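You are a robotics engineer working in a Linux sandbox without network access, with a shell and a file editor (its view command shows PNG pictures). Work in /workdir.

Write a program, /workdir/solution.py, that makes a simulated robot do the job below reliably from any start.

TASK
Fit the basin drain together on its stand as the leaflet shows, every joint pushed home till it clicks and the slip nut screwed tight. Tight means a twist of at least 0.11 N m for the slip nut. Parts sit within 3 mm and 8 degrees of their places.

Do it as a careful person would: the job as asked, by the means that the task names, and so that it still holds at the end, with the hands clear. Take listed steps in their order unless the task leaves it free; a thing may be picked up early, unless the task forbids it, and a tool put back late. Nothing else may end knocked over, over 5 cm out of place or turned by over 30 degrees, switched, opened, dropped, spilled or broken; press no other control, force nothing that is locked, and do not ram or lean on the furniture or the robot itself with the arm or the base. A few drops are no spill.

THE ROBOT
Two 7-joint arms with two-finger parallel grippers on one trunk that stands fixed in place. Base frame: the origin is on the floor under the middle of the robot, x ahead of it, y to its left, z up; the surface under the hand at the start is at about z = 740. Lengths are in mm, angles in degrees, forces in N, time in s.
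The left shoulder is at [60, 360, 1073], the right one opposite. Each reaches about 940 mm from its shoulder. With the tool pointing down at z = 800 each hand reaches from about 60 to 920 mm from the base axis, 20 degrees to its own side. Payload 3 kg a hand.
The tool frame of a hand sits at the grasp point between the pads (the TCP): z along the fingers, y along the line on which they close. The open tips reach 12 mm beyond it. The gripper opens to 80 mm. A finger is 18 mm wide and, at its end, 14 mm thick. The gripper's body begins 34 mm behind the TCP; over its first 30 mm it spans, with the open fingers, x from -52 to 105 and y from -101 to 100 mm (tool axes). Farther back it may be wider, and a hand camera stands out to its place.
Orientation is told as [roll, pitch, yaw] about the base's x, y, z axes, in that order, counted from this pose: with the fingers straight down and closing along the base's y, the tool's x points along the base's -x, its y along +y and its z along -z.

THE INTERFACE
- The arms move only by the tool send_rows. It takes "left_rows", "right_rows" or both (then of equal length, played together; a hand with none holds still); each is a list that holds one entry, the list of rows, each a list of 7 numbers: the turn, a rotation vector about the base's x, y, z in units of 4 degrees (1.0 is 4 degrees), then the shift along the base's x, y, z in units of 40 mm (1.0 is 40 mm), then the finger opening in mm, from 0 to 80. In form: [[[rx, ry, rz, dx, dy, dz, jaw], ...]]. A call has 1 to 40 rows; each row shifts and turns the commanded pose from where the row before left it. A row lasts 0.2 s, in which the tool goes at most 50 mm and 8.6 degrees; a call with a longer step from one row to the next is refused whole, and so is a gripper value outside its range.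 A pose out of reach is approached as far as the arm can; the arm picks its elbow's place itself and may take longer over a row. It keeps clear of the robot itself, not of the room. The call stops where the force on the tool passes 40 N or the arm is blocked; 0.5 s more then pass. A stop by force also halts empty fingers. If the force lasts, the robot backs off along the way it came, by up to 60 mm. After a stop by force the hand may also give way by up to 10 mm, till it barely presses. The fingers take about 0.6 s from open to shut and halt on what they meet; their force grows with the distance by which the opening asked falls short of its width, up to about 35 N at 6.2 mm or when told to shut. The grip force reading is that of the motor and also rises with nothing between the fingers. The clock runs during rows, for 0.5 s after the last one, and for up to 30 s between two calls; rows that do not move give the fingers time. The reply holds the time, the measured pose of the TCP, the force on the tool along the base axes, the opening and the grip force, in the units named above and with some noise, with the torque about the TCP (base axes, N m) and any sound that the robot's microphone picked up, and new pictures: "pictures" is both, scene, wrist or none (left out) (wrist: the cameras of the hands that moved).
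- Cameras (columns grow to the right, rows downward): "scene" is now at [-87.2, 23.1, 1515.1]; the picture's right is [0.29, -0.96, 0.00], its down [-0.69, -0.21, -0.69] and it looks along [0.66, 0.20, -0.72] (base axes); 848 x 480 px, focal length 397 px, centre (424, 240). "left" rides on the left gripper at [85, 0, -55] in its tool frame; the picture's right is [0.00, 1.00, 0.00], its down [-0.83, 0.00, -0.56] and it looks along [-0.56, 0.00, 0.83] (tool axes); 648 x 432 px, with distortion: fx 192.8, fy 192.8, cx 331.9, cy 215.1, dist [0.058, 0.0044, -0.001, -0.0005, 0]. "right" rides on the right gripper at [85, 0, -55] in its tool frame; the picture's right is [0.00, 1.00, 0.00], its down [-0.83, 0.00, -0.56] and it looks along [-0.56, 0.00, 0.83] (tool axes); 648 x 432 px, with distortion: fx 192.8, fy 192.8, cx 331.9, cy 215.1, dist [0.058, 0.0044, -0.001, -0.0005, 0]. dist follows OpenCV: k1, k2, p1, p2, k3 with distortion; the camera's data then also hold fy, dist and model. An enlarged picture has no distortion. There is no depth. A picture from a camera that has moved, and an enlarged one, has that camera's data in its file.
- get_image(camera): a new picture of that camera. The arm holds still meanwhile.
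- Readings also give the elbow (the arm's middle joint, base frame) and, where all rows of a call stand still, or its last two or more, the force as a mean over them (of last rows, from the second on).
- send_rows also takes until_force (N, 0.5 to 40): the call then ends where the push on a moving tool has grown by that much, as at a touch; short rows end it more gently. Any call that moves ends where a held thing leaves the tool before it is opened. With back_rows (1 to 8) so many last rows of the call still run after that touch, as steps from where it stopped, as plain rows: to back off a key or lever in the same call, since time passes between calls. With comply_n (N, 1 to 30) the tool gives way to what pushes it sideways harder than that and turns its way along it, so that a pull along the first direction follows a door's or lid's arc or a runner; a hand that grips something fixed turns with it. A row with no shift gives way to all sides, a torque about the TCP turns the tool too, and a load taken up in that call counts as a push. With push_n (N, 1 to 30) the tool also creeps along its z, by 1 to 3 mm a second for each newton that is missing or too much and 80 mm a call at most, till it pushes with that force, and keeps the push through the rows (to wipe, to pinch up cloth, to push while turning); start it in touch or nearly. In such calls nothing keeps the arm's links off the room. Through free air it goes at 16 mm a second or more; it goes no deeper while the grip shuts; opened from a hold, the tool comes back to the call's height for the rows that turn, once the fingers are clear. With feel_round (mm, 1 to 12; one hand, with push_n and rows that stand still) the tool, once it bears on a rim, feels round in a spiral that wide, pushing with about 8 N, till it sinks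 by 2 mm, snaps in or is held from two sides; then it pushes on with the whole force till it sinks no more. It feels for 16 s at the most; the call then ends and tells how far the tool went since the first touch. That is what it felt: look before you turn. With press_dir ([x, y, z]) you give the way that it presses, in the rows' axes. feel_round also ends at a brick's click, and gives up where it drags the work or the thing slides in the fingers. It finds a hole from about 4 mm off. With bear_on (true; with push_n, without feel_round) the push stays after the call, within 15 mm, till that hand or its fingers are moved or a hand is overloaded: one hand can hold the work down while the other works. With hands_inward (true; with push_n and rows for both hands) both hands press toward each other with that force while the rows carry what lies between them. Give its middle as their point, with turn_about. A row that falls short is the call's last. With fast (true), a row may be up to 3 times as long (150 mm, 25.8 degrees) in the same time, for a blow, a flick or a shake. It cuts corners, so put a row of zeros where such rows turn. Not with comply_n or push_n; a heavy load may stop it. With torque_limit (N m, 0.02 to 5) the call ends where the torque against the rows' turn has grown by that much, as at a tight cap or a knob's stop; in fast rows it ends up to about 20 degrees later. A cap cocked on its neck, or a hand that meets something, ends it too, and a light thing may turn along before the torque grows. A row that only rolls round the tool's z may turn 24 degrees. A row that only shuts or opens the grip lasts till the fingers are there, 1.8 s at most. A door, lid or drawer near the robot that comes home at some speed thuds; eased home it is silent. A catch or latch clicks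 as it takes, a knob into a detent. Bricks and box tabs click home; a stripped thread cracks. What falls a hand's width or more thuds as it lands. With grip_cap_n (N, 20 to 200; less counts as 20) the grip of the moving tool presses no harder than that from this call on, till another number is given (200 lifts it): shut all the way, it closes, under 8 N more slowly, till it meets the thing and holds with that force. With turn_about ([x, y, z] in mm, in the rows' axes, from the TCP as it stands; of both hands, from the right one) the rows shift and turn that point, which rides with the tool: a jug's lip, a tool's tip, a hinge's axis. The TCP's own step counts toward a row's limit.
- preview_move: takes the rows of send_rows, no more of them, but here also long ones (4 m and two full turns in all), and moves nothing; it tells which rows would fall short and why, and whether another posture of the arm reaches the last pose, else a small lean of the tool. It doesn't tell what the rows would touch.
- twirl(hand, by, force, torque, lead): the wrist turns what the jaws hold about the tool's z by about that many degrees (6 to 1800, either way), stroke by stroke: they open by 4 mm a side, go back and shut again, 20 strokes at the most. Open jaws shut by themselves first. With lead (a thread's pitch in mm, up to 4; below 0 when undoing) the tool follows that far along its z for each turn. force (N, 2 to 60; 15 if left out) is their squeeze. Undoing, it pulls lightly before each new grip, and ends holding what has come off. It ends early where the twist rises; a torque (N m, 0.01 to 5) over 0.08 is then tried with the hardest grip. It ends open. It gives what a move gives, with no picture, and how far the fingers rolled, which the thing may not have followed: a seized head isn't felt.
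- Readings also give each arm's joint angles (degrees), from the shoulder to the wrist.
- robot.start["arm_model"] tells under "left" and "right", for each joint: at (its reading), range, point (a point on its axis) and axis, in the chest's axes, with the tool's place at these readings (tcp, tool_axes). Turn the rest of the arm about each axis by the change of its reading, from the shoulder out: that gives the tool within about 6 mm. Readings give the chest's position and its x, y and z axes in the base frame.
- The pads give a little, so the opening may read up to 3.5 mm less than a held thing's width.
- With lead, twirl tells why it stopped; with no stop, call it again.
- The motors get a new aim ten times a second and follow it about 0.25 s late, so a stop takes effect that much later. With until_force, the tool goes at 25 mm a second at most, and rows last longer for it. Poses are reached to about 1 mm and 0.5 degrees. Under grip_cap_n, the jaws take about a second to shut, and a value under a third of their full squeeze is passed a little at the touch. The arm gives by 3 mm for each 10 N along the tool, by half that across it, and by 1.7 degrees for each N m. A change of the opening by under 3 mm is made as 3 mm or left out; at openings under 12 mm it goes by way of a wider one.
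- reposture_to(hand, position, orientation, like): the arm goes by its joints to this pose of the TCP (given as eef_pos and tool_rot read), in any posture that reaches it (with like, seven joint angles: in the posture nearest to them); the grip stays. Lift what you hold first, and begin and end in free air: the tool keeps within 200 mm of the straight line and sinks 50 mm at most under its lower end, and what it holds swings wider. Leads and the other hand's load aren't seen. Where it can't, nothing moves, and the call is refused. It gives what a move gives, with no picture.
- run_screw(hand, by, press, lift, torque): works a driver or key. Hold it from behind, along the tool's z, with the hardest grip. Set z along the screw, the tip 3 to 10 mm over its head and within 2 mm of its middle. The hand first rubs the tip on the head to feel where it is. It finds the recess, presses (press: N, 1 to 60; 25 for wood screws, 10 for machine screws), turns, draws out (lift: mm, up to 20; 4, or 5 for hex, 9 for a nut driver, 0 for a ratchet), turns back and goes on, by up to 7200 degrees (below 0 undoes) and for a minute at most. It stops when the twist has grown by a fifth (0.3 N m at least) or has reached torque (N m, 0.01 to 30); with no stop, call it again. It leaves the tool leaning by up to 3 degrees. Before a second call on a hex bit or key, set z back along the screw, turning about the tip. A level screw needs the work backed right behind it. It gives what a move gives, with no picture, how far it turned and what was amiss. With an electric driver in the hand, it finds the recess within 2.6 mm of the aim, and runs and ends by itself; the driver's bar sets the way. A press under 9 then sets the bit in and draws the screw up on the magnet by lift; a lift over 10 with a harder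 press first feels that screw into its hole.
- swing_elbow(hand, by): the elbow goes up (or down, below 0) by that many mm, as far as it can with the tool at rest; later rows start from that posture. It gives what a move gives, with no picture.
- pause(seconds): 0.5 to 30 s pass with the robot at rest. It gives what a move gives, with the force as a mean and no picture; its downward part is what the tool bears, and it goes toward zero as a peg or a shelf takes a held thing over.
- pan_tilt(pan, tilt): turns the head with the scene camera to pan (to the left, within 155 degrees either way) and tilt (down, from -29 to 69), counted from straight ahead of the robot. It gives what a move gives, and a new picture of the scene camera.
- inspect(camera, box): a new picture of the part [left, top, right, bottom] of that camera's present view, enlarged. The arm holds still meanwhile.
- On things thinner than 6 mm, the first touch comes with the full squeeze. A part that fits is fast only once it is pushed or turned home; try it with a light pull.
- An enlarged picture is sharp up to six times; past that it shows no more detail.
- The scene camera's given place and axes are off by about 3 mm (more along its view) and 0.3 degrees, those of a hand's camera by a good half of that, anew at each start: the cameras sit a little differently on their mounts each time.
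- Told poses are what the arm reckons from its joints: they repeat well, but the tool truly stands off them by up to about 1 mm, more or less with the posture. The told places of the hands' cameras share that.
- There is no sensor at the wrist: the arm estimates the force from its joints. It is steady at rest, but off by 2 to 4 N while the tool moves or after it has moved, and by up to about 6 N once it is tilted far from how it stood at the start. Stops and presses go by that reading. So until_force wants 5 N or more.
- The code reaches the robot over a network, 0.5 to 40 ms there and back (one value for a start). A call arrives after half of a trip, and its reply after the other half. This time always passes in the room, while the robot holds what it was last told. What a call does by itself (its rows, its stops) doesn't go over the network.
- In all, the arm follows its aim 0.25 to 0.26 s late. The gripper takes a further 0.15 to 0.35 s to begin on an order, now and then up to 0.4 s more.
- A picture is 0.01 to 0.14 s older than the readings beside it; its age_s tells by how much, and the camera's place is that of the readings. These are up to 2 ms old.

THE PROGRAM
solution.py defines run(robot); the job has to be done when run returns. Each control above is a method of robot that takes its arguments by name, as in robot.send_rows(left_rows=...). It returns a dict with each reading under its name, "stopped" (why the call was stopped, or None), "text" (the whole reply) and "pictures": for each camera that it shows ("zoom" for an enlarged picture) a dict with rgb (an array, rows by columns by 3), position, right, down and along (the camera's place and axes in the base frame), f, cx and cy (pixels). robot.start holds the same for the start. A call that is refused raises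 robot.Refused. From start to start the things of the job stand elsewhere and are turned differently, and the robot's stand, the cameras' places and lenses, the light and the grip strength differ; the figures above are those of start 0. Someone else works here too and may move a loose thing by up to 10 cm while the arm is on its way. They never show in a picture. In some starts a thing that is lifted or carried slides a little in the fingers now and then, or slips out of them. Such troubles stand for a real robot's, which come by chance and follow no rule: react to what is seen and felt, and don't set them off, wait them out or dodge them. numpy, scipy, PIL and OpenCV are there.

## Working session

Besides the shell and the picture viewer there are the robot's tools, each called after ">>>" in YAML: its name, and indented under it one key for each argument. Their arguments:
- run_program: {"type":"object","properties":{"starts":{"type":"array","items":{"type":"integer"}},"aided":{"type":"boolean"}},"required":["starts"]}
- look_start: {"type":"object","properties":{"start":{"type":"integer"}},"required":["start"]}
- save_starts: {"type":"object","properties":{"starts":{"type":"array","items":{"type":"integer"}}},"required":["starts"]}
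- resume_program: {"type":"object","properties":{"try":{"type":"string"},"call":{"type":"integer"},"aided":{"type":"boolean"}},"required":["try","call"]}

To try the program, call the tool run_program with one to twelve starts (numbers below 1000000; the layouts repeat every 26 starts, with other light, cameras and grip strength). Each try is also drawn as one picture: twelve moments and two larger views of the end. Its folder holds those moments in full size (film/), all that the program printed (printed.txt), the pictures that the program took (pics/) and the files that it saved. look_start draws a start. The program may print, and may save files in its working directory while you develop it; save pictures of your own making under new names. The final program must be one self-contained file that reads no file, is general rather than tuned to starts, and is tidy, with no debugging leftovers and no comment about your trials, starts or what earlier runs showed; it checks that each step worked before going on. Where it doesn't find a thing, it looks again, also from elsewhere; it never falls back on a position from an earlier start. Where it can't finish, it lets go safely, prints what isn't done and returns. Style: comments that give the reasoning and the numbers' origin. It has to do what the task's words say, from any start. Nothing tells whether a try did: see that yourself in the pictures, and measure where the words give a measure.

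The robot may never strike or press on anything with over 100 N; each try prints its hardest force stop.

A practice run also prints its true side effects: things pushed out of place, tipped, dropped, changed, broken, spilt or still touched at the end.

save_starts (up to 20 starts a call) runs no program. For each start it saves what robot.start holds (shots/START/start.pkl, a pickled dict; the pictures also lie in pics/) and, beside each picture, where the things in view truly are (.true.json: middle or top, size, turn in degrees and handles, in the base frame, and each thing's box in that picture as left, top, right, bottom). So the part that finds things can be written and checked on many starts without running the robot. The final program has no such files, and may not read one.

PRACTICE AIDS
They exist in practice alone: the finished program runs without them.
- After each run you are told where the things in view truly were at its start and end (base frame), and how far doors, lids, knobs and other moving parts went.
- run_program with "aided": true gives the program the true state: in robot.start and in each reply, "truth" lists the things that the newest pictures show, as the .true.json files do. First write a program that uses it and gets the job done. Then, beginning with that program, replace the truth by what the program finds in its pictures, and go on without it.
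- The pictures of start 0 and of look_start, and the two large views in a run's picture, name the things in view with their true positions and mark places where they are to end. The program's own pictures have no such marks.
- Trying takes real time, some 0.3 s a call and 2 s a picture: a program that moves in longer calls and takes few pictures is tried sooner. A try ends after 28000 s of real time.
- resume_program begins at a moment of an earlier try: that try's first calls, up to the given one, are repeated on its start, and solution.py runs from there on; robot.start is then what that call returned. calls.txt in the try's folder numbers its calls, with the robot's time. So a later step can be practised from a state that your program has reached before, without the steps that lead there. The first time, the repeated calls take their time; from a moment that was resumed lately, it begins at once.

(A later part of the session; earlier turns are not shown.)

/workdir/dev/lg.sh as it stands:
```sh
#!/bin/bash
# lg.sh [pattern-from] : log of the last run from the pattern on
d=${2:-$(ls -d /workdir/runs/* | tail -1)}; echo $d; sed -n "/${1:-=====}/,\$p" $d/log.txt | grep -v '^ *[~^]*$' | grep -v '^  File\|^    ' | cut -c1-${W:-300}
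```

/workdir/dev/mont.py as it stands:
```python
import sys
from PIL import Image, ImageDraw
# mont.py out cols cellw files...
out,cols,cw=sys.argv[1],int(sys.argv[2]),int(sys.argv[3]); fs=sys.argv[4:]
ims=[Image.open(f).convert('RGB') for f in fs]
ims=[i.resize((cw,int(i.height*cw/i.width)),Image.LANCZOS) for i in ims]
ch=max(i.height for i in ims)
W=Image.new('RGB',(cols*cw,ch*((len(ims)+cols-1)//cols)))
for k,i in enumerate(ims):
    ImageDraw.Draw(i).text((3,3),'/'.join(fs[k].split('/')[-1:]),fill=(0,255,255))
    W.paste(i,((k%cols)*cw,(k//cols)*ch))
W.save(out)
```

```bash
cd /workdir/dev; W=250 ./lg.sh "===== tee" ../runs/023_start37 | grep -v ' repo \|^survey' | grep 'TROUBLE\|plan\|search\|until\|^  5[0-9] \|====' | head -24 | cut -c1-230; echo;  W=250 ./lg.sh "===== long" ../runs/023_start40 | head -12 | cut -c1-230; echo; W=250 ./lg.sh "===== adapter" ../runs/023_start49 | grep -v ' repo \|^survey' | grep 'push_n\|until\|====\|settle\|TROUBLE\|plan' | head -30 | cut -c1-260
```

```text
===== tee call 27 cpu 12
search tailpiece m0.48 [768.8 441.4 795. ] err[ 3.8  0.4 -0. ] 0.3s
plan tee ('left', 'cost 3.5', 'hold', array([ 0.,  3., 53.]), 'z', array([-0., -1., -0.]), 'q', array([ -17.,   49.,    0.,   76.,    0.,   55., -179.]), array([744.5, -40.2, 795. ])) 0.9s
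search tee m0.56 [705.6 574.8 767.2] err[-1.4  0.8 -0.8] 1.3s
  37 send l t70 {'until_force': 14} [761.6 574.8 770.9] [   0.1    0.  -161.4] F [-1.5 -0.8  1.3] w76.7  tee [707, 574, 768] y109.0 t90 | stan [831, 182, 763] y-112.0 t0
  46 send l t84 {'until_force': 5} [740.9 -41.3 847.9] [148.3  88.8  -1.6] F [-2.3 -2.2  1. ] w56.2 ['stopped in row 9 (left hand): FORCE'] tee [735, -26, 796] y120.0 t1 | stan [831, 182, 763] y-112.0 t0
plan tee ('left', 'cost 0.1', 'hold', array([ 0.5, -0.5, 55.9]), 'z', array([-0.2,  0.2, -1. ]), 'q', array([ 24.,  53.,   2.,  59.,  14.,  66., -85.]), None) 0.4s
  52 send l t94  [ 450.   479.8 1170. ] [-0.1 -0.1  0.1] F [-0.2  0.1  0.9] w76.1  
search tee m0.58 [736.  -25.8 794.5] err[ 1.   0.2 -0.5] 1.2s
  56 send l t102  [749.9 -22.4 918. ] [   0.   -15.3 -105.1] F [-2.   0.4  0.3] w76.1  
  57 send l t105 {'until_force': 14} [744.6 -40.3 850.1] [   0.   -15.3 -105.1] F [-0.7  0.1  2.4] w76.1 ['heard: thud, thud'] tee [701, -63, 795] y99.0 t0 | stan [831, 182, 763] y-112.0 t0
  58 send l t106  [744.7 -40.2 850.3] [   0.   -15.3 -105.1] F [-0.7 -0.1  2.4] w0.0  
TROUBLE 58 the fingers did not close on the part
  59 send l t109  [750.3 -22.2 917.6] [   0.   -15.3 -105.1] F [-2.1  0.6  0.5] w0.0  
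search long pipe m0.00  0.1s
search tee m0.72 [698.6 -62.7 794.7] err[-2.4  0.3 -0.3] 1.8s
search tailpiece m0.43 [760.9 439.  795. ] err[-4.1 -2.  -0. ] 0.4s
plan tee ('left', 'cost 0.1', 'hold', array([ 0.7, -0.4, 48.9]), 'z', array([-0.2,  0.1, -1. ]), 'q', array([ 29.,  50.,   2.,  66.,  15.,  63., -89.]), None) 0.4s
search tee m0.61 [701.7 -63.9 794.4] err[ 0.7 -0.9 -0.6] 1.3s
  69 send l t127 {'until_force': 14} [704.6 -80.8 842.6] [  -0.2  -15.  -111.4] F [-1.   0.7  1.2] w76.4  tee [701, -63, 795] y99.0 t0 | stan [831, 182, 763] y-112.0 t0
  81 send l t141 {'until_force': 6} [872.8 278.4 943.5] [  0.4 -14.5  37.9] F [-0.1 -1.   0.9] w57.0 ['stopped in row 8 (left hand): FORCE'] tee [865, 261, 896] y-111.0 t1 | stan [831, 182, 763] y-112.0 t0
===== long pipe call 88 cpu 25
search long pipe m0.00  0.1s
search tailpiece m0.43 [764.3 437.9 795. ] err[-0.7 -3.1 -0. ] 0.3s

../runs/023_start40
===== long pipe call 89 cpu 25
  90 repo l t147  [ 674.1  435.1 1138.8] [ -0.2   0.2 -43.9] F [ 0.  -1.6  0.8] w71.0 dq3  
  91 repo l t149  [ 449.7  480.3 1169.6] [-0.2 -0.1  0. ] F [ 0.2 -0.7  1.5] w71.0 dq1  
search tailpiece m0.50 [698.7 508.1 794.9] err[ 2.7  0.1 -0.1] 0.3s
survey lon 0.73 sho 0.78 cap 0.83 tra 0.72 sta 0.56 ada 0.79 lea 0.72 sli 0.82 tai 0.31 bias [12.1 14.3  0. ] wall 724
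plan long pipe ('right', 'cost 1.3', 'hold', array([ 1.5, -1.5, 39.1]), 'z', array([-0.5,  0.5, -0.7]), 'q', array([16., 52.,  4., 68., 36., 84., 51.]), None) 0.5s
  94 send r t152  [ 450.  -329.8 1150.1] [ 0.1 -0.2  0. ] F [-2.   0.3 -0.8] w67.9  
  95 repo r t155  [ 606.  -186.2 1077. ] [  9.3  19.5 -19.5] F [0.9 0.4 1. ] w67.9 dq2  
  96 repo r t157  [670.7 -27.3 889.7] [  0.   44.6 -44.5] F [1.  1.4 1. ] w67.9 dq0  
search long pipe m0.00  0.0s
TROUBLE 97 the long pipe is not where it was

===== adapter call 151 cpu 35
plan adapter ('left', 'cost 0.7', 'hold', array([-0.7, -0.4, 36.9]), 'z', array([ 0.2,  0.1, -1. ]), 'q', array([ -7.,  20.,  -4., 132., -15.,  14.,  33.]), None) 0.1s
  161 send l t280 {'until_force': 14} [645.4 472.  776.2] [ -0.2 -15.1  29.9] F [-0.3 -1.   0.2] w73.0  adap [645, 473, 763] y-90.0 t0 | stan [761, 177, 763] y-83.0 t0
settle adapter v164 e0.78 moved [ 0.1 -0.7  0. ] [-0.2  0.2  0. ] [646.  472.6 801.8] err[ 1.  -0.4 -0.2] yaw0.0
settle stand v168 e0.50 moved [ 4.   1.  -2.6] [ 0.   0.1 -2. ] [763.6 174.4 760.8] err[ 2.6 -2.6 -2.2] yaw-83.4
settle adapter v170 e0.80 moved [-0.2  0.2 -1.5] [-0.1 -0.   0. ] [779.9  35.2 907.2] err[-0.1 -0.8  0.2] yaw-66.3
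  174 send l t295 {'until_force': 6} [779.9  35.7 902.1] [  0.3 -15.2 -36.7] F [0.  1.8 0. ] w53.8 ['stopped in row 7 (left hand): FORCE'] adap [780, 36, 887] y-151.0 t0 | stan [761, 177, 763] y-83.0 t0
  175 send l t299 {'push_n': 8, 'feel_round': 5} [777.2  37.8 895.8] [ -0.5 -15.3 -35.9] F [-0.1  0.5  1.9] w53.6 ['the left tool went since the first touch: [-2.5, 1.8, -5.9]', 'stopped in row 5 (left hand): it sank and bears again, or is held from 
  176 send l t301 {'push_n': 1} [777.2  37.8 895.8] [ -0.5 -15.4 -35.9] F [ 0.  -0.1  2. ] w53.6  adap [778, 37, 881] y-150.0 t6 | stan [761, 177, 763] y-83.0 t0
TROUBLE 176 the adapter did not go home
settle stand v185 e0.49 moved [ 1.  -0.1 -2.8] [ 0.   0.  -0.3] [764.1 174.3 760.6] err[ 3.1 -2.7 -2.4] yaw-83.7
settle adapter v187 e0.79 moved [ 2.5 -1.6  0.4] [-3.  -4.4 -0.1] [780.4  33.3 909. ] err[ 0.4 -0.7  0. ] yaw-68.8
settle adapter v189 e0.80 moved [-0.1  0.2 -0.4] [-0.1  0.2  0.1] [780.4  34.8 908.3] err[ 0.4 -0.2 -0.7] yaw-68.3
  191 send l t319 {'until_force': 6} [778.5  35.8 889.7] [  0.1  -9.8 -38.7] F [-0.9  0.3  1. ] w52.6 ['stopped in row 12 (left hand): FORCE'] adap [779, 36, 875] y-144.0 t0 | stan [761, 177, 763] y-83.0 t0
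  192 send l t321 {'push_n': 18} [780.1  35.  887.4] [  0.  -10.2 -38.6] F [-3.5  2.5 17.1] w52.6  adap [780, 35, 873] y-144.0 t3 | stan [761, 177, 763] y-83.0 t0
  193 send l t323 {'push_n': 30} [780.4  36.2 885.5] [  0.  -10.6 -38.5] F [-10.7   7.7  29.4] w52.8 ['heard: snap'] adap [780, 36, 872] y-144.0 t4 | stan [761, 177, 763] y-83.0 t0
  194 send l t325 {'push_n': 1} [780.2  36.1 885.8] [ -0.1 -10.2 -38.6] F [1.3 1.8 1.3] w52.8  adap [780, 36, 872] y-144.0 t4 | stan [761, 177, 763] y-83.0 t0
===== tailpiece call 196 cpu 40
plan tailpiece ('left', 'cost 0.0', 'hold', array([ 0.7,  0.2, 42.9]), 'z', array([-0.2, -0.1, -1. ]), 'q', array([-16.,  36.,  -0.,  87.,  -0.,  72.,  -1.]), None) 0.3s
  206 send l t344 {'until_force': 14} [667.6 533.9 837.1] [ 0.  15.1 14.8] F [-1.  -0.2 -0.5] w51.6  tail [666, 534, 795] y-83.0 t0 | stan [761, 177, 763] y-83.0 t0
settle tailpiece v209 e0.62 moved [ 0.4 -0.4 -0.7] [ 0.5 -0.1  0.3] [666.5 533.3 833.7] err[ 0.5 -0.7 -1.3] yaw0.3
settle stand v213 e0.51 moved [-3.5  1.5  0.8] [0.  0.  1.1] [762.6 176.  764.2] err[ 1.6 -1.   1.2] yaw-82.6
settle tailpiece v215 e0.83 moved [ 0.3 -0.1  0.5] [-0.2 -0.4 -0. ] [780.9  36.6 972.9] err[-0.1 -0.4 -0.1] yaw141.5
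  219 send l t362 {'until_force': 6} [780.   36.2 966.5] [ -0.4  14.6 156.2] F [-0.3 -1.8 -0.1] w31.6 ['stopped in row 21 (left hand): FORCE'] tail [781, 36, 924] y58.0 t1 | stan [761, 177, 763] y-83.0 t0
  220 send l t364 {'until_force': 8} [780.2  36.3 964.8] [ -0.3  14.6 156.2] F [ 0.  -2.2 -0.1] w31.6 ['stopped in row 5 (left hand): FORCE'] tail [781, 36, 923] y58.0 t1 | stan [761, 177, 763] y-83.0 t0
TROUBLE 220 the tailpiece did not go home
settle stand v228 e0.51 moved [-0.3 -0.3  1.4] [0. 0. 0.] [762.2 175.7 764.8] err[ 1.2 -1.3  1.8] yaw-82.6
settle tailpiece v230 e0.83 moved [-0.4 -0.2 -0.1] [0.  0.2 0. ] [780.1  36.  973.7] err[ 0.1 -0.  -0.3] yaw142.6
  234 send l t387 {'until_force': 6} [779.5  36.7 966.7] [ -0.3  15.1 157.2] F [ 0.1 -1.6 -0.6] w31.6 ['stopped in row 22 (left hand): FORCE'] tail [780, 36, 924] y59.0 t0 | stan [761, 177, 763] y-83.0 t0
  235 send l t388 {'until_force': 8} [779.7  36.3 963.9] [ -0.2  15.1 157.3] F [ 0.9 -1.7  0.4] w31.6 ['stopped in row 6 (left hand): FORCE'] tail [780, 36, 922] y59.0 t1 | stan [761, 177, 763] y-83.0 t0
```

```bash
cd /workdir/dev; R=../runs; ls $R/023_start36/v0[89]*.jpg $R/023_start36/v20*.jpg $R/023_start40/v09*.jpg; W=250 ./lg.sh "===== trap" $R/023_start36 | head -24 | cut -c1-200;  python3 mont.py m.png 3 600 $R/023_start36/v087.jpg $R/023_start36/v093.jpg $R/023_start40/v097.jpg $(ls $R/023_start36/v20*.jpg | head -3)
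```

```text
../runs/023_start36/v087.jpg
../runs/023_start36/v093.jpg
../runs/023_start36/v099.jpg
../runs/023_start36/v201.jpg
../runs/023_start36/v204.jpg
../runs/023_start36/v207.jpg
../runs/023_start40/v093.jpg
../runs/023_start40/v097.jpg
../runs/023_start36
===== trap call 181 cpu 32
  182 repo l t297  [ 643.1  437.8 1126.8] [ -5.3  -4.3 -56.1] F [ 0.2  0.2 -1. ] w71.0 dq1  
  183 repo l t299  [ 450.4  480.  1169.5] [ 0.1  0.  -0.1] F [ 0.7  1.3 -0.3] w71.0 dq0  
survey sho 0.74 cap 0.89 tra 0.71 sta 0.67 ada 0.80 lea 0.93 sli 0.77 tai 0.68 bias [-2.9 -9.5  0. ] wall 778
plan trap None 1.4s
plan trap None 1.5s
  186 send r t312  [ 450.2 -330.3 1150.5] [-0.1  0.   0.1] F [ 0.1  1.3 -0.6] w0.0  
  187 repo r t314  [ 659.8 -227.3 1089. ] [ 0.5  0.5 -9.8] F [1.1 1.1 0. ] w0.0 dq1  
  188 repo r t316  [775.3 -93.9 883.4] [  0.4   0.8 -19.2] F [0.6 0.4 0.7] w0.0 dq1  
search trap m0.61 [791.7 -81.7 768.8] err[ 0.7 -0.7 -0.2] 1.3s
  190 send r t318  [777.7 -90.3 823.7] [  0.1   0.2 -19.7] F [-0.8  0.2 -1.4] w0.0  
  191 send r t322 {'until_force': 5} [777.9 -90.4 796.9] [  0.3  -0.2 -19.7] F [0.9 0.8 1.5] w0.0 ['stopped in row 16 (right hand): FORCE'] trap [791, -81, 768] y160.0 t90 | stan [767, 236, 763] y-97.
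  192 send r t327 {'push_n': 5} [708.5 -90.3 795.4] [  0.5  -0.5 -19.7] F [3.  0.3 3.9] w0.0  trap [727, -82, 769] y157.0 t92 | stan [767, 236, 763] y-97.0 t0
  193 send r t329  [707.6 -90.1 852.7] [  0.3   0.  -19.7] F [ 0.5  0.4 -1.8] w0.0  
  194 repo r t331  [ 621.4 -225.1 1057.6] [ 0.1 -0.4 -9.7] F [ 1.4  0.7 -1.5] w0.0 dq0  
  195 repo r t332  [ 449.7 -330.4 1150. ] [ 0.2 -0.2  0.1] F [ 1.3  0.4 -0.5] w0.0 dq0  
survey tra 0.59 sta 0.66 lea 0.91 sho 0.75 cap 0.89 ada 0.80 sli 0.79 tai 0.67 bias [ 1.7 -6.9  0. ] wall 781
plan trap ('right', 'cost 1.8', 'hold', array([11.3, -8.6,  1.1]), 'z', array([-0.3,  1. , -0.1]), 'q', array([ 17.,  58.,   3.,  61.,  17.,  59., -59.]), None) 0.3s
  198 send r t338  [ 450.1 -330.2 1149.9] [0.2 0.  0.1] F [ 1.4  0.2 -0.7] w77.0  
  199 repo r t340  [ 676.9 -205.6 1084.5] [ 6.7 -4.7 35.9] F [-1.5 -1.6 -0.3] w77.0 dq0  
  200 repo r t342  [792.3 -66.2 858.8] [  7.8 -15.   68.3] F [0.2 1.2 0.7] w77.0 dq2  
search trap m0.38 [ 705.3 -109.4  768.3] err[-21.7 -27.4  -0.7] 1.4s
plan trap ('right', 'cost 1.5', 'hold', array([10.2, -8.2,  3.4]), 'z', array([-0.1,  0.9, -0.4]), 'q', array([  23.,   25.,    2.,  121.,  -46.,   31., -184.]), None) 0.3s
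```

View /workdir/dev/m.png

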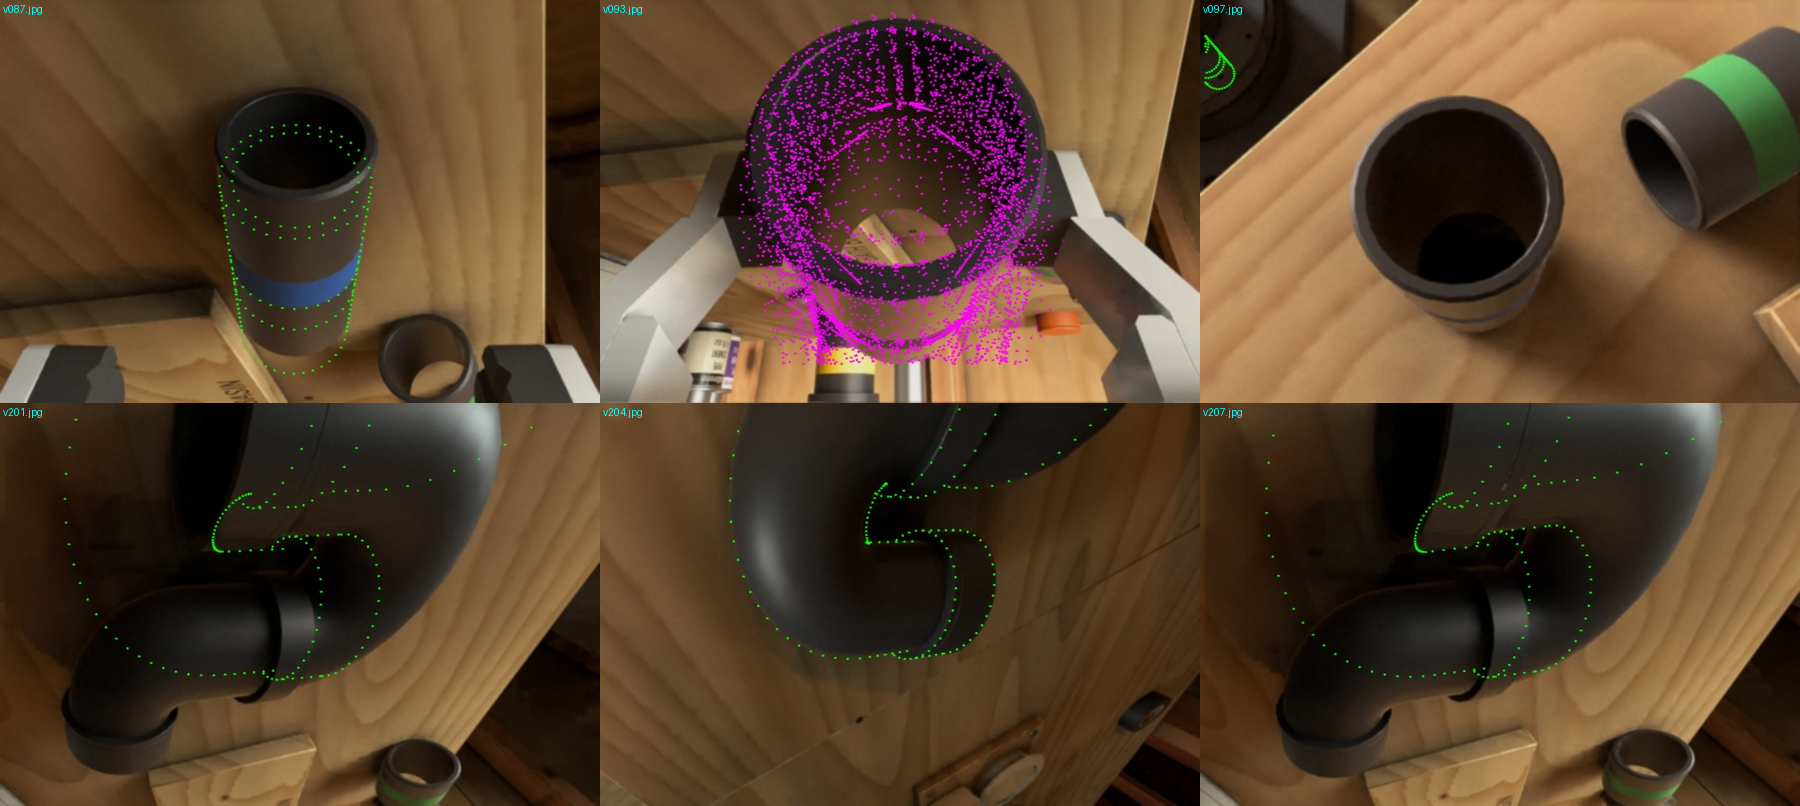

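```bash
cd /workdir; wc -l dev/*.py; ls runs
```

```text
   333 dev/a_geom.py
   118 dev/b_arm.py
    72 dev/basic.py
   201 dev/c_vision.py
    17 dev/d1.py
    14 dev/d2.py
    14 dev/d3.py
     5 dev/d4.py
     9 dev/d5.py
   328 dev/d_plan.py
   655 dev/e_job.py
    95 dev/f_dev.py
    28 dev/g1.py
    31 dev/g2.py
    12 dev/g3.py
    13 dev/g4.py
    24 dev/g5.py
    12 dev/g6.py
    91 dev/geo0.py
    11 dev/lib.py
    12 dev/mont.py
    41 dev/p1.py
    11 dev/summ.py
    12 dev/t2.py
    13 dev/t3.py
     9 dev/t4.py
    12 dev/t5.py
    20 dev/t_arm.py
    54 dev/t_kin.py
    28 dev/t_plan.py
    14 dev/t_survey.py
    15 dev/x.py
    30 dev/x1.py
    26 dev/x2.py
    12 dev/x3.py
    30 dev/x4.py
    21 dev/x5.py
    21 dev/x6.py
    10 dev/x7.py
  2474 total
003_start2
004_start2
005_start2
006_start9
007_start9
008_start2
009_start20
010_start0
010_start1
010_start11
010_start13
010_start15
010_start16
010_start18
010_start21
010_start23
010_start24
010_start25
010_start3
011_start2
012_start18
013_start18
014_start18
015_start18
016_start18
017_start18
018_start18
019_start18
020_start18
021_start18
022_start18
022_start4
023_start27
023_start30
023_start36
023_start37
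023_start40
023_start49
```

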